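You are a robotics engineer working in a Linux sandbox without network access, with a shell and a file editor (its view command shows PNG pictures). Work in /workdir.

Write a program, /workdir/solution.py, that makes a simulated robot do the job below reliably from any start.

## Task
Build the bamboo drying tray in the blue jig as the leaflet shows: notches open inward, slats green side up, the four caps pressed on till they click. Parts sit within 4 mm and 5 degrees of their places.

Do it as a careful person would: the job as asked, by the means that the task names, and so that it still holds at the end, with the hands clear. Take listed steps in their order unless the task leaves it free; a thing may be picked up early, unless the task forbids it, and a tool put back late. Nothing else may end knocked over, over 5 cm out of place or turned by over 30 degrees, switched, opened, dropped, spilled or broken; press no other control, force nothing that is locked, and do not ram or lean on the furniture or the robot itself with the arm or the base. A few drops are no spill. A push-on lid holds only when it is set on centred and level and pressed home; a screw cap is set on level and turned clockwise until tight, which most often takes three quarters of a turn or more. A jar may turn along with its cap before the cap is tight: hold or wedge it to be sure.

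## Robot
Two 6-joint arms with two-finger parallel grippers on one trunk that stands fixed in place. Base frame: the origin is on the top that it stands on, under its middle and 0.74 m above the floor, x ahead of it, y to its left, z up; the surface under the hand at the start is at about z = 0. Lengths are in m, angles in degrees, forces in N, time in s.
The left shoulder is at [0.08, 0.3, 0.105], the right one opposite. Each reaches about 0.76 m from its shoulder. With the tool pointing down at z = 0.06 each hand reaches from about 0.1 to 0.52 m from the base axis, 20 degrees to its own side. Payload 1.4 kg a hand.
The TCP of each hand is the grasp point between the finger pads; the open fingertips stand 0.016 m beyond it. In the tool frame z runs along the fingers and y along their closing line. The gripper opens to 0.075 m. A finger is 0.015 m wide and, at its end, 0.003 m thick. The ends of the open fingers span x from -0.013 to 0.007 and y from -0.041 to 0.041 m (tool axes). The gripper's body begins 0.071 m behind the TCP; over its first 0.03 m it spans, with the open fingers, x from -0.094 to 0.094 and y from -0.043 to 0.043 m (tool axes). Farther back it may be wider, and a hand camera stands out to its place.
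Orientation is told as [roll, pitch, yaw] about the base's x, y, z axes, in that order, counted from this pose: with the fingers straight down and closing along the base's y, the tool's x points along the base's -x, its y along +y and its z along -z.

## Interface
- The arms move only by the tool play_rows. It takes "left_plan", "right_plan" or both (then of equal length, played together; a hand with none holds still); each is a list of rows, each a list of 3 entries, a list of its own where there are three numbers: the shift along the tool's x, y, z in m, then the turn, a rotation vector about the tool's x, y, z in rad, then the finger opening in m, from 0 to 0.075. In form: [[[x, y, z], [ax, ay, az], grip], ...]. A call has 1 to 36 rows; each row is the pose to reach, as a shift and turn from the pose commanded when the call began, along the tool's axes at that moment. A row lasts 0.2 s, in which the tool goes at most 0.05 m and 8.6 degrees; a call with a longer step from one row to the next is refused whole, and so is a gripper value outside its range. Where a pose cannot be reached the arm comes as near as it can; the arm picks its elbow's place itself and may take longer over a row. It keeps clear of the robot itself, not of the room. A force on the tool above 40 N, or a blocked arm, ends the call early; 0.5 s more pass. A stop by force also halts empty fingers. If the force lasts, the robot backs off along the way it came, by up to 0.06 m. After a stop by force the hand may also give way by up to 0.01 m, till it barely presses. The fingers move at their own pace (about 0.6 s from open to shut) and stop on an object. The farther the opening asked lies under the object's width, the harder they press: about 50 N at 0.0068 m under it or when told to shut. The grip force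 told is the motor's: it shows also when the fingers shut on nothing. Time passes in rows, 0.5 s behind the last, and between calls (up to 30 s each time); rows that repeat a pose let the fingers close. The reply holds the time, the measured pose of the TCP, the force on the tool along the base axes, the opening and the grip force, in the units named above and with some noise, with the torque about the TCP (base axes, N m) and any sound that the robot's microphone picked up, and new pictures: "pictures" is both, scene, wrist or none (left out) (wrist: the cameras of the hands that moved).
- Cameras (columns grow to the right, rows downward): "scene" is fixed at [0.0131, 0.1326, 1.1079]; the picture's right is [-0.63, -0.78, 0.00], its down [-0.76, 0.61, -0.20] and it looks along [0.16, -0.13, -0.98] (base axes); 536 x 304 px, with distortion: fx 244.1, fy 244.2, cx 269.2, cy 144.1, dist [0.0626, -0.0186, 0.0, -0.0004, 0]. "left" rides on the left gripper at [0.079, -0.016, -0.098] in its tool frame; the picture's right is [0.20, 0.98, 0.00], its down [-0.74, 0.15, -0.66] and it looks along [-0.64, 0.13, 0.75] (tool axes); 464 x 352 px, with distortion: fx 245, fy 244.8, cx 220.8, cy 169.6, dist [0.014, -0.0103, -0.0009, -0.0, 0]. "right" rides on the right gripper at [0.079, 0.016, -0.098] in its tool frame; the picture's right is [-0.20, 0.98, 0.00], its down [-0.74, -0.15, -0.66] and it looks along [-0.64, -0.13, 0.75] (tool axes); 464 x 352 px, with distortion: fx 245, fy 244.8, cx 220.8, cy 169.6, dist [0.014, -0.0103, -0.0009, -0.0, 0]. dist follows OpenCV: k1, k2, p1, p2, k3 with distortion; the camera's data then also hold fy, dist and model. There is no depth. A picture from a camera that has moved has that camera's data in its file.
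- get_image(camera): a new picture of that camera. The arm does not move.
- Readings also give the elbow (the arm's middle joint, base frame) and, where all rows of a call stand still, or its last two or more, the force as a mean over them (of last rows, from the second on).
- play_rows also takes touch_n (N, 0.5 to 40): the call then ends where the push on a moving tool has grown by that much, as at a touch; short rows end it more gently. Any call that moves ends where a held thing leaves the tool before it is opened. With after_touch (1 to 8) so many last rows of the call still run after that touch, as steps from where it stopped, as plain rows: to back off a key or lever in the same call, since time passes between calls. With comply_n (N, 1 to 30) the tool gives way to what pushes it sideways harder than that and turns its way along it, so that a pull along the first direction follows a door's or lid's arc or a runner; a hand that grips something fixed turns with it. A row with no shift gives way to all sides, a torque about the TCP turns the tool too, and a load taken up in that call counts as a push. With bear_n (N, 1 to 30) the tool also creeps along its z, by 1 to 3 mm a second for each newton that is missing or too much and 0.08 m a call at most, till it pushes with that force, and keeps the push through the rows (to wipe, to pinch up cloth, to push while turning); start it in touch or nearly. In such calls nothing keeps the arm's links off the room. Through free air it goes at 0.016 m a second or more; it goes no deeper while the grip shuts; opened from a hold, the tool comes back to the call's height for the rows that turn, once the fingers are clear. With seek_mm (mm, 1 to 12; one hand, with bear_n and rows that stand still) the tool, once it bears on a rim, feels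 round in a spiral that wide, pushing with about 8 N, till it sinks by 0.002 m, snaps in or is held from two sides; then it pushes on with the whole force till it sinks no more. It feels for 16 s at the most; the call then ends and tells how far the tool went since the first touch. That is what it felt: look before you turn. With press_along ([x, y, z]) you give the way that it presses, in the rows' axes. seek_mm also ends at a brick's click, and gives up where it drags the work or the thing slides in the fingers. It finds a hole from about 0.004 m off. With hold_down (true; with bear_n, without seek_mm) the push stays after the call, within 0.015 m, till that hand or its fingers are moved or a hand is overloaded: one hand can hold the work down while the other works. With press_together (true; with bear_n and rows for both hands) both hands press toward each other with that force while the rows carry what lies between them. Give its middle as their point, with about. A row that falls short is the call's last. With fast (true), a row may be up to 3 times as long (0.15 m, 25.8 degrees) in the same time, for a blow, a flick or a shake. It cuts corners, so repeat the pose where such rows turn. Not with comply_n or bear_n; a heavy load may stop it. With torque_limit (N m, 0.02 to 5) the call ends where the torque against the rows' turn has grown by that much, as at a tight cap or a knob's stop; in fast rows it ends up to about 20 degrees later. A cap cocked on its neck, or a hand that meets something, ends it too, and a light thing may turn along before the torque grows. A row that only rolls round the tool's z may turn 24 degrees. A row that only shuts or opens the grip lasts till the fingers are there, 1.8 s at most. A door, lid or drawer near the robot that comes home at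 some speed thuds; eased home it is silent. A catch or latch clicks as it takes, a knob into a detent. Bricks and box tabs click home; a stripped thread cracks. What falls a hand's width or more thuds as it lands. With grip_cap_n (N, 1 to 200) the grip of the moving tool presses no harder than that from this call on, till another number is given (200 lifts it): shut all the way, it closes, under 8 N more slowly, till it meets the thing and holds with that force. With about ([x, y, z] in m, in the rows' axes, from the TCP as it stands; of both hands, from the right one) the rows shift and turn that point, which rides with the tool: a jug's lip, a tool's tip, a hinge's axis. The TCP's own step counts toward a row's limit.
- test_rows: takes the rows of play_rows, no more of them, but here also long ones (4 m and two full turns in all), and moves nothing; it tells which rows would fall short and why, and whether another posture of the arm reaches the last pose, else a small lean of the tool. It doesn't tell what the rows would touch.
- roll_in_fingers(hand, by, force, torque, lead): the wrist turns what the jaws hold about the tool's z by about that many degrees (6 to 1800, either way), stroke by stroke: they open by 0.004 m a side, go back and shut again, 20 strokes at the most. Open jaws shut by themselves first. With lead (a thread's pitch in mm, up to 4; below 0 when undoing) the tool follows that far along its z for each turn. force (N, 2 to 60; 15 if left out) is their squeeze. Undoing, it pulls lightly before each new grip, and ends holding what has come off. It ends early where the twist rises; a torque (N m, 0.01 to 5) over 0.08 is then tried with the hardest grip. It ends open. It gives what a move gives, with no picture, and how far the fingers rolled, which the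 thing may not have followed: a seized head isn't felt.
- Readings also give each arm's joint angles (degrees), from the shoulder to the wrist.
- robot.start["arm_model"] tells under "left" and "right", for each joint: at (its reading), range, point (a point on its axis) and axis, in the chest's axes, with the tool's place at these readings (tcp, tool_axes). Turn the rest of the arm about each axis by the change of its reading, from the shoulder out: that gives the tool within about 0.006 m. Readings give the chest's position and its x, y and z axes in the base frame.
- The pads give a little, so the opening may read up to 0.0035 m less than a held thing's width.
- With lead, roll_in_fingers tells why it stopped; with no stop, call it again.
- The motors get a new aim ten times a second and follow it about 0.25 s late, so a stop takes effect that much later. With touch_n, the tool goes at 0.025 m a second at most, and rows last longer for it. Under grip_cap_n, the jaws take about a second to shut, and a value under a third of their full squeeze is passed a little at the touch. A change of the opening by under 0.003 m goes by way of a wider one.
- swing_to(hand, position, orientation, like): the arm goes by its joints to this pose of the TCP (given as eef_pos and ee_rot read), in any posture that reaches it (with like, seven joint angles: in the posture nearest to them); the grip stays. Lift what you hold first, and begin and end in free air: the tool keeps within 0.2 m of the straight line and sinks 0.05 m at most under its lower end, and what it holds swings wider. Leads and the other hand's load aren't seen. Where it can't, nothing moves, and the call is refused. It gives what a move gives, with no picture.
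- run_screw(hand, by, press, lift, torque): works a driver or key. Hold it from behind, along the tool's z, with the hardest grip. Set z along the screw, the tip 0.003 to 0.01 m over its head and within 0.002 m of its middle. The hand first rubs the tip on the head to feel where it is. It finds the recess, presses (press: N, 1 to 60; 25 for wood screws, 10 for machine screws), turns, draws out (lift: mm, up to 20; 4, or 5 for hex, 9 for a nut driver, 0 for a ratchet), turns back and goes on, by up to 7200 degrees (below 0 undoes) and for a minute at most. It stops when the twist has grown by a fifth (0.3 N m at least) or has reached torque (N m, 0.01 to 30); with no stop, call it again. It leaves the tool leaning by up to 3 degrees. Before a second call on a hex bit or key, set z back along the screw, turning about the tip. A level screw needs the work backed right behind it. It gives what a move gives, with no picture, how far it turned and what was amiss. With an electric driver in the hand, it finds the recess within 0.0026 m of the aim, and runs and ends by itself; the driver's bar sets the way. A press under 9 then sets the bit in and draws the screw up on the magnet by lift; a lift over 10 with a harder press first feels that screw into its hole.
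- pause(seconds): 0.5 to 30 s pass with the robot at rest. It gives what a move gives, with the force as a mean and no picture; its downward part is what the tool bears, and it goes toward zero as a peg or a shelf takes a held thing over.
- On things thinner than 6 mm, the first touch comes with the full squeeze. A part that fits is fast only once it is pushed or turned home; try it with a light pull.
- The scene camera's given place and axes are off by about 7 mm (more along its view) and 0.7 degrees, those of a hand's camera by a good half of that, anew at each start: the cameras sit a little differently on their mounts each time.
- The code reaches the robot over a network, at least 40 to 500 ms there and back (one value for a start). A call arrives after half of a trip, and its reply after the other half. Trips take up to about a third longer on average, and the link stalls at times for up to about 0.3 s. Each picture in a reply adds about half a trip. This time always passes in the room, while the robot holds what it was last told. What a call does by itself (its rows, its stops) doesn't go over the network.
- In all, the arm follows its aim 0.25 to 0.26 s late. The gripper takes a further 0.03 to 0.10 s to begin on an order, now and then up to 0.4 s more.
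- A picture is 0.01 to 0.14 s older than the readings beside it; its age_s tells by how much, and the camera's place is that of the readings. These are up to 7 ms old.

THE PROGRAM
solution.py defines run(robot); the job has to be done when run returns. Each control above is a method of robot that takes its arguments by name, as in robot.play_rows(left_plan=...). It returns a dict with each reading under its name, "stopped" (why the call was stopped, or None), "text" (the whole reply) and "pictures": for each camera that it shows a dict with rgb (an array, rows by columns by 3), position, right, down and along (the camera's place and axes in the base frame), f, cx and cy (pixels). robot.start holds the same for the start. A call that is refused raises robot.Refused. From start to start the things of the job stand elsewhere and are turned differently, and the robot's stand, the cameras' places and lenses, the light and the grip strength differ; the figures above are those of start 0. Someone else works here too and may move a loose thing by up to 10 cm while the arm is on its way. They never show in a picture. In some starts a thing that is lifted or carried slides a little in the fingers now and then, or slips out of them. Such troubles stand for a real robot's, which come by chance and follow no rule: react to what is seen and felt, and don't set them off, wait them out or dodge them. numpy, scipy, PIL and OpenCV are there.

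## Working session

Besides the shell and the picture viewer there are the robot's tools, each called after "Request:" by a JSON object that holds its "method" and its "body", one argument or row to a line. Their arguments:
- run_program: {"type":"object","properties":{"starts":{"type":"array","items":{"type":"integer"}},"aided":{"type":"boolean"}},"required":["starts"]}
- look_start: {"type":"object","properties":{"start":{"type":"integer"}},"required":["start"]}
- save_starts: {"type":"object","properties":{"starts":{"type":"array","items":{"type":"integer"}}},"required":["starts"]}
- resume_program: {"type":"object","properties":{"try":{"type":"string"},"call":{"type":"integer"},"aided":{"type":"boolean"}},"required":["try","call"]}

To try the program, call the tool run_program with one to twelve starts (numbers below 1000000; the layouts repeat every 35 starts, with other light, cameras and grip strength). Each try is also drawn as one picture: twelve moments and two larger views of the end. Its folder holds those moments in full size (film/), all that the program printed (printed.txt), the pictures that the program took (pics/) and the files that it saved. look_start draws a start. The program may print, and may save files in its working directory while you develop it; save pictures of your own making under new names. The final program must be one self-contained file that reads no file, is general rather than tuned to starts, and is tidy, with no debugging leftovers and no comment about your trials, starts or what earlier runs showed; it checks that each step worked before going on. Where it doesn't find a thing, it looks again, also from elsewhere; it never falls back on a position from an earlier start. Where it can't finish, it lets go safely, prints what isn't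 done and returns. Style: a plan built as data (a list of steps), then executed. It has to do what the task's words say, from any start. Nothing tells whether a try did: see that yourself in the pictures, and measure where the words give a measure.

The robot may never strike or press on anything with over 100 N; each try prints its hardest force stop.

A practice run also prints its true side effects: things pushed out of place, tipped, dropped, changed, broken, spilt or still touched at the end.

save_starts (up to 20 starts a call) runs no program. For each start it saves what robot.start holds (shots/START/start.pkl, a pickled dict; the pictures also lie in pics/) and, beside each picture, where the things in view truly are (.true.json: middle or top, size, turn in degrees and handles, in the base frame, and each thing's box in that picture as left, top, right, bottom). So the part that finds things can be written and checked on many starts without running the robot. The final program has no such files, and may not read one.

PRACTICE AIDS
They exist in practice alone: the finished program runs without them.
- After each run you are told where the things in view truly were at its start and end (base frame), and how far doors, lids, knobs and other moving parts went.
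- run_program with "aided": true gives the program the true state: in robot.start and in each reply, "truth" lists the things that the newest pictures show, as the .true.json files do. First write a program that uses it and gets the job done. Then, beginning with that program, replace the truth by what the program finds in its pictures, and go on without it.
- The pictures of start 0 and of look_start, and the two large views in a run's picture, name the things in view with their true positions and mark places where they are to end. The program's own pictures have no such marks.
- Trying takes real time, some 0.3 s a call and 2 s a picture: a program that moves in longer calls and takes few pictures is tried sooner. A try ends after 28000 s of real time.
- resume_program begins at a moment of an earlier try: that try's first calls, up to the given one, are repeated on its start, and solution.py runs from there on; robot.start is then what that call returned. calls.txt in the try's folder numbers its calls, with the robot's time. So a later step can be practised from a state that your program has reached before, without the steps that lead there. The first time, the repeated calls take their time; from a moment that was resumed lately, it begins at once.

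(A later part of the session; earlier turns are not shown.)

```bash
cd /workdir && cat src/f_room.py src/g_hand.py
```

```text
# ---------------------------------------------------------------- room for the hands

def finger_points():
    """Points on a finger's lower end, y from its jaw outward."""
    points = []
    for z in np.array([14.9, 12, 9, 5, 0, -6, -12]) * MM:
        x0, x1, inner, outer = (np.interp(-z, -FINGER[:, 0], FINGER[:, k]) for k in range(1, 5))
        points += [(x, y, z) for x in np.linspace(x0, x1, int((x1 - x0) / (4 * MM)) + 2) for y in (inner, outer)]
    return np.array(points)


def body_points():
    """Points on the rest of the hand: the camera, the fingers' roots, the palm and the wrist."""
    camera = product((0.068, 0.09), (-0.03, -0.015, 0, 0.015, 0.03), (-0.09, -0.11))
    roots = [(x, s * (0.015 + np.interp(-z, -FINGER[:, 0], FINGER[:, 4])), z) for z in (-0.025, -0.04, -0.055)
             for x in np.linspace(np.interp(-z, -FINGER[:, 0], FINGER[:, 1]), 0.006, 6) for s in (-1, 0, 1)]
    palm = product(np.linspace(-0.094, 0.006, 8), np.linspace(-0.043, 0.043, 7), [-0.066])
    wrist = product((-0.08, -0.044, -0.01), (-0.035, 0, 0.035), (-0.13, -0.2))
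    return np.array([*camera, *roots, *palm, (0.01, 0, -0.11), (0.025, 0, -0.11), (0.045, 0, -0.11), *wrist])


FINGER_POINTS, BODY_POINTS = finger_points(), body_points()
BODY_CORNERS = BODY_POINTS[ConvexHull(BODY_POINTS).vertices]
FEET = [(lathe(0, [(0.045, 0), (0.045, 0.16)], HAND), foot * [1, 1, 0]) for foot in SHOULDER.values()]
FEET += [(lathe(0, [(0.06, 0), (0.06, 0.7)], HAND), TRUNK[0])]


def jaw_points(opening):
    return np.vstack([(FINGER_POINTS + [0, opening / 2, 0]) * [1, s, 1] for s in (1, -1)])


class Room:
    """The robot's feet and the parts that lie about, but for one or only one: as solids, and as heights."""

    def __init__(self, belief, without=None, only=None):
        base = belief.arms["right"].base_pose()
        parts = [part for part in ([only] if only else belief.parts) if part is not without and not part.holder]
        placed = [(solid, part.pose) for part in parts for solid in part.form.shape.solids]
        placed += [(solid, base @ pose(foot)) for solid, foot in FEET]
        self.solids = [(apply(T, solid.corners), solid.bounds @ inverse(T)) for solid, T in placed]
        self.height = np.zeros(CELLS, np.float32)
        for corners, _ in sorted(self.solids, key=lambda solid: solid[0][:, 2].max()):
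            cover(self.height, corners, float(corners[:, 2].max()))
        self.wide = grown(self.height, 8 * MM)

    def gap(self, poses, points):
        """The least height of these points over what lies under them or close beside."""
        world = apply(poses, points)
        return (world[..., 2] - self.wide[cells_of(world)]).min(-1)

    def clearance(self, poses, points, enough=0.01):
        """The least distance of these points from any solid; below zero inside one."""
        world = apply(poses, points)
        least, low, high = np.full(len(world), enough), world.min(1) - enough, world.max(1) + enough
        for corners, planes in self.solids:
            near = ((corners.max(0) > low) & (corners.min(0) < high)).all(1)
            if near.any():
                least[near] = np.minimum(least[near], (world[near] @ planes[:, :3].T + planes[:, 3]).max(-1).min(-1))
        return least

    def resting(self, form, T):
        """How a part comes to rest if it is let down over this place."""
        T, half = levelled(T, 0), form.length / 2 - 3 * MM
        along, slopes = np.linspace(-half, half, 60), np.linspace(-0.4, 0.4, 161) * (form.kind != "cap")
        heights = self.height[cells_of(apply(T, along[:, None] * [1, 0, 0]))]
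        middles = (heights - slopes[:, None] * along).max(1) + 1e-4 * np.abs(slopes)
        return raised(T, middles.min()) @ pose(axes=turn((0, -np.arctan(slopes[middles.argmin()]), 0)))


def risk(foreign, poses, points=BODY_CORNERS):
    """How deep these points may reach into foreign things, with a margin."""
    world = apply(poses, points)
    height = foreign[cells_of(world)]
    return ((height > 0) * np.maximum(height + 0.02 - world[..., 2], 0)).max(-1)


# ---------------------------------------------------------------- choosing grasps

OPEN = 0.075
NEVER, RELAY_COST, DRAG_COST = 1000.0, 3.0, 9.0
PAD = np.array([0.0005, 0, 0.009])
TIP_HEIGHT = {"batten": 3 * MM, "rail": 2.5 * MM, "slat": 2 * MM, "strip": 2 * MM, "cap": 4 * MM}


def tilted(tilt):
    """Tool axes with the camera looking along +x and the fingers leaning that way."""
    return pose(axes=turn((0, -tilt, 0)) @ TOOL_DOWN)


def pivot(degrees):
    """A turn about the pads, in the tool's frame."""
    return about(PAD, (0, degrees * DEG, 0))


@cache
class Grasps:
    """The ways to hold a part of some form, as poses of the tool in the part's frame."""

    def __init__(self, form):
        half, rows = form.length / 2, []
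        behind, tilts = [half], [-15, 0, 10, 20, 28, 36, 42, 47, 51]
        if form.kind == "cap":
            tilts += [54] + [-25, -35] * form.tipped
        else:
            behind = np.r_[0.011, np.arange(0.02, half + 0.001, 0.0175), half + 0.02, 2 * half - 0.03]
        for tilt, back, way in product(tilts, behind, form.likes if form.round else (np.eye(4), HALF_TURN)):
            axes = tilted(tilt * DEG)
            height = max(TIP_HEIGHT[form.kind] - apply(axes, FINGER_POINTS)[:, 2].min(),
                         3 * MM - apply(axes, BODY_POINTS)[:, 2].min())
            tool = pose((back - half - apply(axes, [PAD])[0, 0], 0, height)) @ axes
            # The camera should see the part's near end while the part is fitted.
            end = inverse(tool) @ [-half, 0, form.height, 1]
            hidden = np.arctan2(0.079 - end[0], end[2] + 0.098) < 9 * DEG
            carry = 0.3 * (abs(back - half) / 0.06) ** 2 + ((tilt - 18) / 45) ** 2 + (back < 0.02 < half)
            fitting = 2.5 * hidden + (max(tilt - 25, 0) / 10) ** 2 + (max(10 - tilt, 0) / 20) ** 2
            rows.append((way @ tool, apply(way, [[back - half, 0, 0]])[0], carry, fitting + 3 * (back < 0.03 < half)))
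        self.tools, self.points, self.carry, self.fitting = (np.array(column) for column in zip(*rows))


@dataclass
class Move:
    """What is done with a part at one go: "fit", "lay", "tip" or "hand over" after a grasp; "drag" or "push" without."""
    way: str
    cost: float
    part: Part
    side: str
    tool: np.ndarray
    opening: float = 0.0
    target: np.ndarray = None


class Planner:
    """Finds the cheapest way to bring a part to its place, by way of resting places if need be."""

    def __init__(self, belief, foreign, bare, part):
        self.arms, self.foreign, self.bare = list(belief.arms.values()), foreign, bare
        self.part, self.form, self.grasps = part, part.form, Grasps(part.form)
        self.room, self.own = Room(belief, without=part), Room(belief, only=part)

    def reach_costs(self, tools):
        """For each arm and each pose of the tool: how awkward it is to get there."""
        costs = np.full((len(self.arms), *tools.shape[:-2]), 2 * NEVER)
        for cost, arm in zip(costs, self.arms):
            room = arm.joints(tools)[1] / DEG
            able = room > 2
            chosen = tools[able]
            above = arm.joints(raised(chosen, 0.04))[1] / DEG
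            gap = self.room.gap(chosen, BODY_CORNERS)
            cost[able] = (np.maximum(1 - room[able] / 12, 0) ** 2 * 2 + np.clip(1 - above / 4, 0, 3) * 0.3
                          + np.clip(1 - gap / 0.015, 0, 1) ** 2 * 3 + NEVER * (gap < MM) + 100 * risk(self.foreign, chosen))
        return costs

    def crowding(self, tools):
        """How tight it is round the fingers, with the least opening that suits and takes in nothing else."""
        openings = np.minimum(self.form.width + np.array([2, 4, 6, 9, 13, 20, 30, 42, 60]) * MM, OPEN)
        own, others = (np.array([room.clearance(tools, jaw_points(opening), 6 * MM) for opening in openings])
                       for room in (self.own, self.room))
        gaps = np.minimum(own, np.minimum.accumulate(others))
        gap, body = gaps.max(0), np.minimum(self.own.gap(tools, BODY_POINTS), self.room.gap(tools, BODY_POINTS))
        cost = 6 * (1 - gap / (6 * MM)) ** 4 + 3 * np.maximum(1 - body / 0.012, 0) ** 2
        return cost + NEVER * ((gap < -MM) | (body < 0)), openings[gaps.argmax(0)]

    @cached_property
    def starts(self):
        """For each arm and grasp: its cost, the angle by which the part swings as the jaws shut, and their opening."""
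        grasps, T = self.grasps, self.part.pose
        best = np.full((len(self.arms), len(grasps.tools)), NEVER)
        swings, openings = np.zeros(best.shape), np.zeros(best.shape)
        for swing in np.array([0] if self.form.kind == "cap" else [0, -15, 15, -30, 30, -45, 45]) * DEG:
            swung, halfway = (np.array([T @ about(point, angle * UP) for point in grasps.points]) for angle in (swing, swing / 2))
            tools = swung @ grasps.tools
            cost = self.reach_costs(tools) + grasps.carry + (2.5 + abs(swing) / (20 * DEG)) * (swing != 0)
            for failed in self.part.failed:
                cost += 4 * np.exp(-(np.linalg.norm((tools - failed)[:, :3] * [2, 2, 2, 50], axis=(1, 2))) ** 2)
            able = (cost < best).any(0)
            if not able.any():
                continue
            crowding, opening = np.zeros((2, len(tools)))
            crowding[able], opening[able] = self.crowding(tools[able])
            if swing:
                outline = self.form.underside() + 5 * MM * UP
                for poses in (swung[able], halfway[able]):
                    crowding[able] += 4 * ((self.room.clearance(poses, outline) < MM) | (risk(self.foreign, poses, outline) > 0))
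            better = (cost + crowding < best) & able
            best, swings, openings = (np.where(better, new, old) for new, old in
                                      ((cost + crowding, best), (swing, swings), (opening, openings)))
        return best, swings, openings

    def goal_costs(self, goals):
        """For each arm, each of these poses and each grasp: the cost of fitting the part there."""
        tools = goals[:, None] @ self.grasps.tools
        costs = self.reach_costs(tools) + self.grasps.fitting
        able = (costs < NEVER).any(0)
        if able.any():
            fingers = self.room.clearance(tools[able], jaw_points(self.form.width + 6 * MM))
            costs[:, able] += NEVER * (fingers < MM) + 3 * np.maximum(1 - self.room.gap(tools[able], BODY_POINTS) / 0.012, 0) ** 2
        return costs

    def resting_places(self):
        """Poses on the table or on the jig where the part can lie with room round it, and how doubtful each is."""
        chance = np.random.default_rng(len(self.part.failed))
        spots = np.array([flat(*row) for row in chance.uniform([-0.2, -0.4, -np.pi], [0.27, 0.38, np.pi], (12000, 3))])
        cells = cells_of(apply(spots, self.form.underside(0.015, 0.022)))
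        level = spots[:, 2, 3] = self.room.height[cells].max(1)
        middle = np.abs(apply(spots, self.form.corners() * [0.5, 1, 0])[..., :2]) < [0.09, 0.11]
        on_jig = (np.abs(level - JIG_TOP) < 0.1 * MM) & middle.all((1, 2))
        unknown = np.where(on_jig, 0, 1 - self.bare[cells].mean(1))
        doubt = 3 * (unknown > 0) + 30 * unknown + NEVER * (~on_jig & (level > 0) | (self.foreign[cells].max(1) > 0))
        best = np.argsort(doubt, kind="stable")[:900]
        return spots[best], doubt[best]

    def move(self, way, onward, targets=None):
        """The cheapest grasp, given what each arm and grasp costs from there on and where it brings the part."""
        costs, swings, openings = self.starts
        arm, k = at = np.unravel_index((costs + onward).argmin(), costs.shape)
        tool = about(self.grasps.points[k], swings[at] * UP) @ self.grasps.tools[k]
        return Move(np.broadcast_to(way, costs.shape)[at], (costs + onward)[at], self.part, self.arms[arm].side, tool,
                    openings[at], None if targets is None else targets[at])

    def move_to(self, goals):
        """The first move on the way to any of these poses."""
        if self.form.tipped:
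            return self.tip() if self.form.kind == "cap" else self.hand_over()
        costs = self.goal_costs(goals)
        onward, targets, ways = costs.min(1), goals[costs.argmin(1)], np.full(costs[:, 0].shape, "fit")
        if (self.starts[0] + onward).min() > RELAY_COST + 1.5 and self.starts[0].min() < NEVER:
            spots, doubt = self.resting_places()
            rest = self.reach_costs(spots[:, None] @ self.grasps.tools)
            for _ in range(2):
                from_spot = (rest + (onward + self.grasps.carry)[:, None]).min((0, 2)) + doubt + RELAY_COST
                by_spot = rest + from_spot[:, None]
                better = by_spot.min(1) < onward
                onward, ways[better], targets[better] = np.minimum(onward, by_spot.min(1)), "lay", spots[by_spot.argmin(1)[better]]
        return self.move(ways, onward, targets)

    def aside(self, goals):
        """Where to lay down the part that is held, to take it again; and the pivot that the hand needs for that."""
        spots, doubt = self.resting_places()
        onward = np.zeros((2, 1)) if self.form.tipped else self.goal_costs(goals).min(1)
        rest = self.reach_costs(spots[:, None] @ self.grasps.tools) + self.grasps.carry
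        doubt += np.minimum((rest + onward[:, None]).min((0, 2)), rest.min((0, 2)) + 2 * RELAY_COST)
        doubt += 3 * np.linalg.norm(spots[:, :3, 3] - self.part.pose[:3, 3], axis=1)
        leans = np.array([0, -8, 8, -16, 16, -28, 28])
        tools = spots[:, None] @ inverse(self.part.own_pose()) @ np.array([pivot(lean) for lean in leans])
        costs = self.reach_costs(tools)[self.arms.index(self.part.holder)] + doubt[:, None] + np.abs(leans) / 2
        spot, lean = np.unravel_index(costs.argmin(), costs.shape)
        return spots[spot], leans[lean]

    def tip(self):
        """The move that sets a cap down pitched so far that it falls on its next face."""
        spots, doubt = self.resting_places()
        pitched = pose(axes=turn((0, -75 * DEG, 0)))
        targets = spots[:, None] @ raised(pitched, -apply(pitched, self.form.corners())[:, 2].min())
        costs = self.reach_costs(targets @ self.grasps.tools) + (doubt + 5 * np.linalg.norm(spots[:, :2, 3], axis=1))[:, None]
        return self.move("tip", costs.min(1), targets[costs.argmin(1), 0])

    def meeting(self, giver, held):
        """How the other hand takes the part over so that it holds it upright: the cost, the giver's pose, the grasp."""
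        upright, held = UPRIGHT[self.form.kind], held @ self.form.upright
        grasps, first = Grasps(upright), self.arms.index(giver)
        theirs = np.vstack([jaw_points(upright.width), jaw_points(upright.width + 0.03), BODY_POINTS])
        mine = cKDTree(np.vstack([jaw_points(self.form.width), jaw_points(self.form.width + 0.02), BODY_POINTS]))
        apart = mine.query(apply(held @ grasps.tools, theirs))[0].min(1)
        rows = np.random.default_rng(0).uniform([0.24, -0.05, 0.16, -180, -15, -180], [0.4, 0.05, 0.22, 180, 15, 180], (5000, 6))
        places = np.tile(np.eye(4), (len(rows), 1, 1))
        places[:, :3, 3], places[:, :3, :3] = rows[:, :3], Rotation.from_euler("xyz", rows[:, 3:], degrees=True).as_matrix()

        def cost(number, tools):
            """Each hand should point toward the other's side."""
            inward = -np.sign(SHOULDER[self.arms[number].side][1]) * tools[..., 1, 2]
            return self.reach_costs(giver.base_pose() @ tools)[number] + 20 * np.maximum(0.6 - inward, 0)

        giving = cost(first, places @ inverse(held))
        best = np.argsort(giving)[:300]
        costs = (giving[best, None] + cost(1 - first, places[best, None] @ grasps.tools) + grasps.carry
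                 + 8 * np.maximum(1 - apart / 0.03, 0) ** 2 + NEVER * (apart < 0.01))
        place, k = np.unravel_index(costs.argmin(), costs.shape)
        return costs.min(), giver.base_pose() @ places[best[place]] @ inverse(held), grasps.tools[k]

    def hand_over(self):
        """The move that takes a tipped part so that the other hand can take it over."""
        costs = self.starts[0]
        onward = np.full(costs.shape, NEVER)
        for arm, k in zip(*np.unravel_index(np.argsort(costs, axis=None)[:24], costs.shape)):
            if costs[arm, k] < (costs + onward).min() - 1:
                onward[arm, k] = self.meeting(self.arms[arm], inverse(self.grasps.tools[k]))[0]
        return self.move("hand over", onward)

    def push(self):
        """The move that sets the shut fingertips on the part."""
        tools = raised(self.grasps.tools, self.form.height - TIP_HEIGHT[self.form.kind])
        costs = self.reach_costs(self.part.pose @ tools) + 5 * self.grasps.carry
        costs += NEVER * (self.room.clearance(self.part.pose @ tools, jaw_points(0)) < 0)
        arm, k = at = np.unravel_index(costs.argmin(), costs.shape)
        return Move("push", costs[at], self.part, self.arms[arm].side, tools[k])

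    def drag(self):
        """The move that draws the part out of a tight spot, under the shut fingertips."""
        move, T, outline = self.push(), self.part.pose, self.form.underside() + 5 * MM * UP
        ways = 0.03 * UPRIGHT["cap"].likes[:, :3, 0]
        room = sum(self.room.clearance(np.array([pose(share * way) @ T for way in ways]), outline, 0.03) for share in (0.3, 0.6, 1))
        move.way, move.target = "drag", pose(ways[room.argmax()]) @ T
        return move


# ---------------------------------------------------------------- moving an arm

TRAVEL_HEIGHT = 0.088
PARKED = np.array([0, -25, 105, 75, 0, 0]) * DEG
# Shaking the joints by about their friction's dead band lets them come to rest on their aim.
SHAKE = np.array([0.5, 0.8, -0.5, 0.8, 0.8, 0.8]) * DEG


class Trouble(Exception):
    """A step went wrong in a way that another attempt may mend."""


class Hand:
    def __init__(self, robot, belief, side, foreign):
        self.robot, self.belief, self.side, self.arm, self.foreign = robot, belief, side, belief.arms[side], foreign
        self.aim = self.sent = self.arm.q
        self.bias, self.grip, self.reply, self.parked, self.clicked = np.zeros(6), OPEN, robot.start, False, False

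    @property
    def tool(self):
        return self.arm.tool()[0]

    @property
    def load(self):
        return next((part for part in self.belief.parts if part.holder is self.arm), None)

    @property
    def foot(self):
        return apply(self.arm.base_pose(), [SHOULDER[self.side]])[0] * [1, 1, 0]

    def play(self, path, picture=False, **options):
        """Sends joint aims, one a row, with rows put in between where a step is long.  Tells what cut it short."""
        aims = [self.sent]
        for q in np.array(path) + self.bias:
            step = step_to(forward(self.side, aims[-1])[0], forward(self.side, q)[0])
            angle = max(np.linalg.norm(step[3:]), np.abs(q - aims[-1]).max())
            aims += list(np.linspace(aims[-1], q, int(max(np.linalg.norm(step[:3]) / 0.035, angle / (7 * DEG))) + 2)[1:])
        self.parked, self.aim = False, path[-1]
        for first in range(1, len(aims), 36):
            origin, chunk = inverse(forward(self.side, self.sent)[0]), aims[first:first + 36]
            steps = [step_to(np.eye(4), origin @ forward(self.side, q)[0]) for q in chunk]
            rows = [[step[:3].tolist(), step[3:].tolist(), float(self.grip)] for step in steps]
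            extra = {"pictures": "wrist"} if picture and first + 36 >= len(aims) else {}
            self.hear(self.robot.play_rows(**{self.side + "_plan": rows}, **extra, **options))
            self.sent, stop = chunk[-1], self.reply["stopped"] or "out of reach" in self.reply["text"] and "out of reach"
            if stop or options:
                log("   STOP", stop, self.reply["text"].split("time_s")[0], self.reply["text"].split("chest axes")[-1])
                self.stay()
            if stop:
                return stop
        return None

    def hear(self, reply):
        self.reply = reply
        self.clicked |= any(sound in str(reply.get("heard")) for sound in ("snap", "click"))
        for arm in self.belief.arms.values():
            arm.read(reply)

    def stay(self):
        """Makes the pose where the arm stands the commanded one, as after a stop that is not known."""
        self.aim = self.sent = self.arm.q
        reading = [self.reply[f"{self.side}_{name}"] for name in ("eef_pos", "ee_rot", "joint angles")]
        with suppress(self.robot.Refused):
            self.hear(self.robot.swing_to(hand=self.side, position=reading[0], orientation=reading[1], like=reading[2]))

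    def go(self, path, picture=False):
        stop = self.play(path, picture)
        if stop:
            raise Trouble(f"the {self.side} arm was stopped: {stop}")

    def set_grip(self, opening, picture=False):
        self.grip = float(np.clip(opening, 0, OPEN))
        self.go([self.aim] * 4, picture)

    def outline(self):
        """Points on the fingers, the hand and its load."""
        points = [jaw_points(self.grip)[::5], BODY_CORNERS]
        if self.load:
            points.append(apply(self.load.own_pose(), self.load.form.underside()))
        return np.vstack(points)

    def within_reach(self, T, wary=False):
        """Joint angles for this pose, shifted toward the shoulder or else away as far as the arm or foreign things ask."""
        inward = (self.foot - T[:3, 3]) * [1, 1, 0]
        tries = np.tile(T, (50, 1, 1))
        tries[:, :3, 3] += np.r_[0:30, -1:-21:-1][:, None] * 0.005 * inward / np.linalg.norm(inward)
        room = np.minimum(self.arm.joints(tries)[1], DEG) - (wary and risk(self.foreign, tries, self.outline()))
        q = self.arm.joints(tries[np.argmax(room >= room.max() - 0.1 * DEG)])[0]
        return np.clip(q, LIMITS[:, 0] + DEG / 2, LIMITS[:, 1] - DEG / 2)

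    def line(self, A, B, pace=0.012):
        step = step_to(A, B)
        count = int(max(np.linalg.norm(step[:3]), 0.15 * np.linalg.norm(step[3:])) / pace) + 1
        return [self.within_reach(nudged(A, step * (i + 1) / count)) for i in range(count)]

    def aloft(self, T):
        """The pose raised till the fingers and their load pass over all parts."""
        return raised(T, max(0, TRAVEL_HEIGHT - apply(T, self.outline())[:, 2].min()))

    def arc(self, A, B):
        """A path round the arm's foot along which a level load stays level."""
        foot = self.foot

        def polar(T):
            x, y, z = T[:3, 3] - foot
            ahead = -T[:3, 0] @ [1, 1j, 0]
            heading = np.arctan2(y, x) + np.angle(ahead / (x + 1j * y))
            return np.array([np.arctan2(y, x), np.hypot(x, y), z, heading]), turn(-heading * UP) @ T[:3, :3]

        (a, axes_a), (b, axes_b) = polar(A), polar(B)
        tilt = step_to(pose(axes=axes_a), pose(axes=axes_b))[3:]
        count = int(np.abs(np.r_[(b - a) * [12, 35, 35, 9], tilt * 9]).max()) + 1
        path = []
        for share in np.arange(1, count + 1) / count:
            swing, radius, z, heading = a + share * (b - a)
            position = foot + [radius * np.cos(swing), radius * np.sin(swing), z]
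            T = pose(position, turn(heading * UP) @ turn(share * tilt) @ axes_a)
            path.append(self.within_reach(self.aloft(T), wary=True))
        return path

    def travel(self, T, picture=False):
        """Up, across and down to this pose; it ends at rest."""
        here = self.arm.tool_at(self.aim)
        up = self.line(here, self.aloft(here))
        across = self.arc(self.arm.tool_at(up[-1]), self.arm.tool_at(self.within_reach(self.aloft(T))))
        over = self.line(self.arm.tool_at(across[-1]), self.aloft(T))
        down = self.line(self.arm.tool_at(over[-1]), T)
        self.go(up + up[-1:] + across + over + down + down[-1:] * 2, picture)

    def glide(self, T, picture=False, pace=0.008):
        path = self.line(self.arm.tool_at(self.aim), T, pace)
        self.go(path + path[-1:] * 2, picture)

    def settle(self, *poses, picture=False, pace=0.006, shake=1.0):
        """Goes through poses nearby with shaking joints, so that it keeps to the line and comes to rest on the last."""
        path = []
        for A, B in zip([self.arm.tool_at(self.aim), *poses], poses):
            path += path[-1:] * 3 + self.line(A, B, pace)
        widths = np.r_[np.full(len(path), 0.55), np.linspace(shake, 0, int(14 * shake) + 1)]
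        path += path[-1:] * (len(widths) - len(path))
        self.go([q + SHAKE * width * (-1) ** (len(path) - i) for i, (q, width) in enumerate(zip(path, widths))], picture)
        log("   settle", np.round((self.arm.q - self.aim) / DEG, 2), np.round(step_to(poses[-1], self.tool)[:3] / MM, 1))
        if shake == 1:
            self.bias = np.clip(self.bias + 0.5 * np.clip(self.aim - self.arm.q, -DEG, DEG), -DEG, DEG)

    def withdraw(self):
        """Opens the jaws and draws them straight back."""
        self.set_grip(max(self.grip, self.arm.opening + 0.02))
        self.glide(self.tool @ pose((0, 0, -0.07)))

    def park(self):
        if not self.parked:
            self.travel(self.arm.tool_at(PARKED))
            self.parked = True
```

```bash
cd /workdir && cat src/h_eyes.py
```

```text
# ---------------------------------------------------------------- looking

SEEN = 0.42
VIEWS = np.array([flat(0, 0, swing * DEG) @ flat(radius, 0, roll * DEG, z) @ tilted(tilt * DEG)
                  for swing, radius, roll, (tilt, z) in
                  product(range(-96, 97, 8), np.arange(0.18, 0.55, 0.06), range(-105, 106, 35),
                          ((0, 0.11), (15, 0.17), (20, 0.11), (28, 0.22)))])


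@dataclass
class Shot:
    hand: Hand
    reply: dict
    picture: Picture
    clear: np.ndarray

    def sharpness(self, points):
        return sharpness(self.picture, self.clear, self.picture.pose, points)[0]


class Eyes:
    """Finds the jig and the parts, and keeps their poses up to date."""

    def __init__(self, robot):
        self.robot, self.belief = robot, Belief(robot.start, flat(-0.3, 0.1, 0))
        self.foreign, self.bare = np.zeros(CELLS, np.float32), np.zeros(CELLS, np.uint8)
        self.hands = {side: Hand(robot, self.belief, side, self.foreign) for side in SHOULDER}
        self.lenses, self.clear, self.chance = {}, {}, np.random.default_rng(0)
        # Where lost parts may lie, and where parts were looked for in vain: forms with poses.
        self.hints, self.ghosts = [], []

    def use(self, side):
        for other in self.hands.values():
            if other.side != side:
                other.park()
        return self.hands[side]

    def picture(self, hand):
        pictures = hand.reply.get("pictures") or {}
        if hand.side not in pictures:
            pictures = self.robot.get_image(camera=hand.side)["pictures"]
        return Picture(pictures[hand.side])

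    def look(self, hand, part, guesses, enough=SEEN):
        """Corrects the state from the hand's picture if it shows the part near one of these poses, each with its doubt."""
        picture, fits = self.picture(hand), []
        for T, doubt in guesses:
            with self.belief.supposing():
                part.anchor = T
                part.loosen(doubt)
                fit = self.belief.fit(hand.arm, picture)
            fits.append((fit.score(part) - 0.1 * bool(fits), fit, T))
            if fits[0][0] > 0.65:
                break
        _, fit, T = max(fits, key=lambda row: row[0])
        log("   look %.2f" % fit.overall, [round(float(row[1].score(part)), 2) for row in fits], fit.scores.get(part, (0, 0))[1], "shows %.2f" % picture.shows(picture.bodies, self.belief.parts.index(part)))
        if fit.overall < SEEN or fit.score(part) < enough:
            return False
        part.anchor = T
        self.belief.accept(fit)
        return True

    def spot(self, hand, part, size):
        """Whether the picture shows a part that lies free about where it is thought to."""
        return self.look(hand, part, [(part.pose, part.form.doubt_at(part.pose, each)) for each in (size, 9 * MM)])

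    def calibrate(self):
        """Learns from the fingers how each camera sits, and draws the arms back."""
        for side, hand in self.hands.items():
            if side not in self.clear:
                self.belief.accept(self.belief.fit(hand.arm, self.picture(hand), fingers=True))
                hand.grip = 0.0
                inward = hand.aim + [-np.sign(SHOULDER[side][1]) * 8 * DEG, -4 * DEG, 0, 0, 0, 0]
                hand.go([inward, PARKED, PARKED, PARKED], picture=True)
                hand.parked = True
                picture = self.lenses[side] = self.picture(hand)
                picture.pose = hand.arm.camera(self.belief.state.mean)[0]
                self.clear[side] = past_fingers(picture, hand.arm.bodies(hand.tool))

    def scene_chart(self):
        for hand in self.hands.values():
            hand.park()
        picture, chart = Picture(self.robot.get_image(camera="scene")["pictures"]["scene"]), Chart()
        picture.pose = self.belief.arms["right"].base_pose() @ picture.pose
        chart.add(picture, past_robot(picture, self.belief.arms.values()))
        return chart

    def hand_chart(self):
        self.foreign[:] = self.scene_chart().foreign()
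        return self.chart(self.tour(self.table_points((0, 0), 0.4), 8, 0.2))

    def chart(self, shots, level=0.0):
        chart = Chart(level)
        for shot in shots:
            with self.belief.recalling(shot.hand.arm, shot.reply):
                shot.picture.pose = shot.hand.arm.camera(self.belief.state.mean)[0]
            chart.add(shot.picture, shot.clear)
        return chart

    def viewpoints(self, points, sides=SHOULDER):
        """All safe poses to look from, with their cameras' places and how sharply each shows these points."""
        room, views, cameras, sharp = Room(self.belief), [], [], []
        for side in sides:
            hand = self.hands[side]
            tools = hand.arm.base_pose() @ pose(SHOULDER[side] * [1, 1, 0]) @ VIEWS
            tools = tools[(hand.arm.joints(tools)[1] > 2 * DEG) & (room.gap(tools, BODY_POINTS) > 0.03)
                          & (risk(self.foreign, tools) == 0)]
            camera = tools @ inverse(hand.tool) @ hand.arm.camera(self.belief.state.mean)[0]
            views += [(side, T) for T in tools]
            cameras.append(camera[:, :3, 3])
            sharp += [sharpness(self.lenses[side], self.clear[side], some, points)[0].astype(np.float32)
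                      for some in np.array_split(camera, 30)]
        return views, np.vstack(cameras), np.vstack(sharp)

    def best_views(self, views, worth, count):
        """The worthiest views, unlike each other."""
        tools = np.array([T for _, T in views])
        for _ in range(count):
            side, T = views[worth.argmax()]
            worth = worth * (1 - 0.8 * np.exp(-(((tools - T)[:, :3] * [1, 1, 1, 10]) ** 2).sum((1, 2))))
            yield side, T

    def shoot(self, side, T):
        hand = self.use(side)
        here = hand.arm.tool_at(hand.aim)
        if hand.grip > 0 and hand.aloft(here)[2, 3] > here[2, 3] + 5 * MM:
            hand.glide(hand.aloft(here))
        hand.grip = 0.0
        hand.travel(T, picture=True)
        picture = self.picture(hand)
        picture.pose = hand.arm.camera(self.belief.state.mean)[0]
        return Shot(hand, hand.reply, picture, self.clear[side] & past_robot(picture, self.belief.arms.values(), hand.arm))

    def learn(self, shot, part=None, enough=0.55):
        """Corrects the state from a shot, if that fits well enough."""
        with self.belief.recalling(shot.hand.arm, shot.reply):
            fit = self.belief.fit(shot.hand.arm, shot.picture)
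            if fit.score(part) > enough:
                self.belief.accept(fit)
        return fit

    def find_jig(self, chart):
        """Sets the frame on the jig, roughly from a chart and then exactly from each hand."""
        found = chart.find(UPRIGHT["jig"])
        if not found:
            raise Trouble("the jig is not to be seen")
        # The jig looks the same both ways round; take the way that faces ahead.
        frame = found[0] if found[0][0, 0] > 0 else found[0] @ HALF_TURN
        for arm in self.belief.arms.values():
            arm.anchor = inverse(frame) @ arm.anchor
        self.foreign[:] = self.scene_chart().foreign()
        shots = []
        for side in self.hands:
            views, _, sharp = self.viewpoints(UPRIGHT["jig"].shape.samples[::40, :3], [side])
            tries = (self.shoot(*view) for view in self.best_views(views, np.minimum(sharp, 0.5).sum(1), 7))
            good = list(islice((shot for shot in tries if self.learn(shot).overall > 0.55), 3))
            if len(good) < 2:
                raise Trouble(f"the {side} camera does not find the jig")
            shots += good
        return shots

    def in_play(self, points):
        """Whether a part could lie at these points."""
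        reach = np.min([np.linalg.norm(points - hand.foot, axis=-1) for hand in self.hands.values()], 0)
        ahead = points[..., 0] > self.hands["left"].foot[0] - 0.1
        return (reach < 0.76) & ahead & (np.abs(points[..., 1]) < 0.47) & (self.foreign[cells_of(points)] == 0)

    def table_points(self, centre, radius):
        points = GRID[::12, ::12].reshape(-1, 3)
        return points[self.in_play(points) & (np.linalg.norm(points[:, :2] - centre, axis=1) < radius)]

    def tour(self, points, count, enough, shots=()):
        """Takes so many more shots, chosen to show all these points sharply, and each from several sides."""
        views, _, sharp = self.viewpoints(points)
        sharp = np.clip(sharp - 0.2, 0, enough) * self.chance.uniform(0.85, 1, (len(views), 1)).astype(np.float32)
        seen, tools, chosen = np.zeros(len(points), np.float32), np.array([T for _, T in views]), []
        for shot in shots:
            seen = np.maximum(seen, np.clip(shot.sharpness(points) - 0.2, 0, enough))
        fresh = np.ones(len(views))
        for _ in range(count):
            best = ((np.maximum(sharp - seen, 0) + 0.03 * sharp).sum(1) * fresh).argmax()
            chosen.append(views[best])
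            seen = np.maximum(seen, sharp[best])
            fresh *= 1 - 0.8 * np.exp(-(((tools - tools[best])[:, :3] * [1, 1, 1, 8]) ** 2).sum((1, 2)))
        chosen.sort(key=lambda view: (self.hands[view[0]].parked, view[0], self.hands[view[0]].arm.joints(view[1])[0][0]))
        shots = list(shots)
        for view in chosen:
            shots.append(self.shoot(*view))
            self.learn(shots[-1])
        return shots

    def survey(self, centre=(0, 0), radius=1.0, shots=(), untouched=False):
        """Looks over the table round a point and finds the parts that are missing; untouched ones lie upright on it."""
        shots = self.tour(self.table_points(centre, radius), round(4 + 12 * radius), 0.3 if radius > 0.3 else 0.6, shots)
        charts = [self.chart(shots, level) for level in ([0] if untouched else [0, 0.022, 0.044])]
        for kinds in (("slat", "rail", "batten", "strip"), ("cap",)):
            forms = [form for kind in kinds if self.belief.missing(kind) for form in FORMS[kind]
                     if not (untouched and form.tipped)]
            guesses = [guess for form, chart in product(forms, charts) for guess in self.guesses(form, chart, centre, radius)]
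            self.identify(guesses + [hint for hint in self.hints if hint[0] in forms], shots)
        for shot in shots:
            self.learn(shot, enough=0.5)
        self.bare[:] = np.where(charts[0].sharp > 0.2, charts[0].bare(), self.bare)
        return charts[0]

    def guesses(self, form, chart, centre, radius):
        """The poses, on the table or on what stands there, in which a chart may show a part of this form."""
        room = Room(self.belief)
        places = [T for T in chart.find(form, self.belief.parts, centre, radius) if self.in_play(T[:3, 3])]
        places = places[:len(self.belief.missing(form.kind)) + 4]
        places += [T for T in (room.resting(form, T) for T in places) if T[2, 3] > MM]
        return [(form, T @ way) for T in places if abs(T[2, 3] + form.height - CHART_HEIGHT - chart.level) < 0.014
                for way in ([np.eye(4), HALF_TURN] if len(form.likes) == 1 else [np.eye(4)])]

    def identify(self, guesses, shots):
        """Tries these forms and poses against the pictures, and keeps what fits best."""
        trials = []
        for form, T in guesses:
            rating, T = self.trial(self.belief.missing(form.kind)[0], form, T, shots)
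            in_vain = sum(ghost is form and np.linalg.norm((T - there)[:3, 3]) < 0.01 for ghost, there in self.ghosts)
            trials.append((rating - 0.15 * in_vain - 0.03 * form.tipped - 0.03 * (T[2, 3] > MM), form, T))
        for rating, form, T in sorted(trials, key=lambda trial: -trial[0]):
            core = form.underside(-4 * MM, -4 * MM) * [0.8, 1, 1] + (min(form.height, 0.016) - 3 * MM) * UP
            log("  trial", form.kind, FORMS[form.kind].index(form), round(rating, 2), T[:3, 3].round(3), round(yaw_of(T) / DEG), len(self.belief.missing(form.kind))) if rating > 0.25 else None
            if rating > SEEN and self.belief.missing(form.kind) and Room(self.belief).clearance(T[None], core)[0] > 0:
                self.belief.missing(form.kind)[0].put(T, form.doubt_at(T, 3 * MM), form=form)
                log("  FOUND")

    def trial(self, part, form, T, shots):
        """How well the part, put about here, fits the pictures that show the place best; and where it then lies."""
        points, ratings = apply(T, form.underside()), [(0, 4)]
        with self.belief.supposing():
            part.put(T, form.doubt_at(T, 6 * MM), form=form)
            for shot in sorted(shots, key=lambda shot: -np.sqrt(shot.sharpness(points)).sum())[:3]:
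                score, count = self.learn(shot, part, SEEN).scores.get(part, (0, 0))
                if count:
                    share = shot.picture.shows(shot.picture.bodies, self.belief.parts.index(part))
                    ratings.append((score * min(share / 0.7, 1) + 0.2 * (share - 1), count))
                if count > 40 and max(ratings)[0] < 0.1:
                    break
                part.loosen(form.lying(1.5 * MM))
            T = part.pose
        rating, count = np.array(ratings).T
        return np.average(rating, weights=count), T

    def search(self):
        """Looks for the parts that were lost from sight, in ever wider circles round where they may be."""
        while self.hints:
            form, T = self.hints[0]
            for radius in (0.17, 0.3, 1.0):
                if self.belief.missing(form.kind) and len(self.table_points(T[:2, 3], radius)):
                    self.survey(T[:2, 3], radius)
            self.hints = [hint for hint in self.hints if hint[0].kind != form.kind]

    def side_views(self, hand, part):
        """Poses from which this hand's camera sees the part from its side, where a raised end shows."""
        points = apply(part.pose, part.form.ends + part.form.height * UP)
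        views, cameras, sharp = self.viewpoints(np.vstack([points, points.mean(0) + 0.02 * UP]), [hand.side])
        rays = points[None] - cameras[:, None]
        oblique = np.abs(rays @ part.pose[:3, 1]) / np.linalg.norm(rays, axis=2)
        way = np.linalg.norm((np.array([T for _, T in views]) - hand.tool)[:, :3] * [1, 1, 1, 4], axis=(1, 2))
        worth = (sharp.min(1) + 0.05 * sharp.mean(1)) * (0.1 + np.minimum(oblique, 0.55).min(1)) / (4 + way)
        return self.best_views(views, worth, 2)
```

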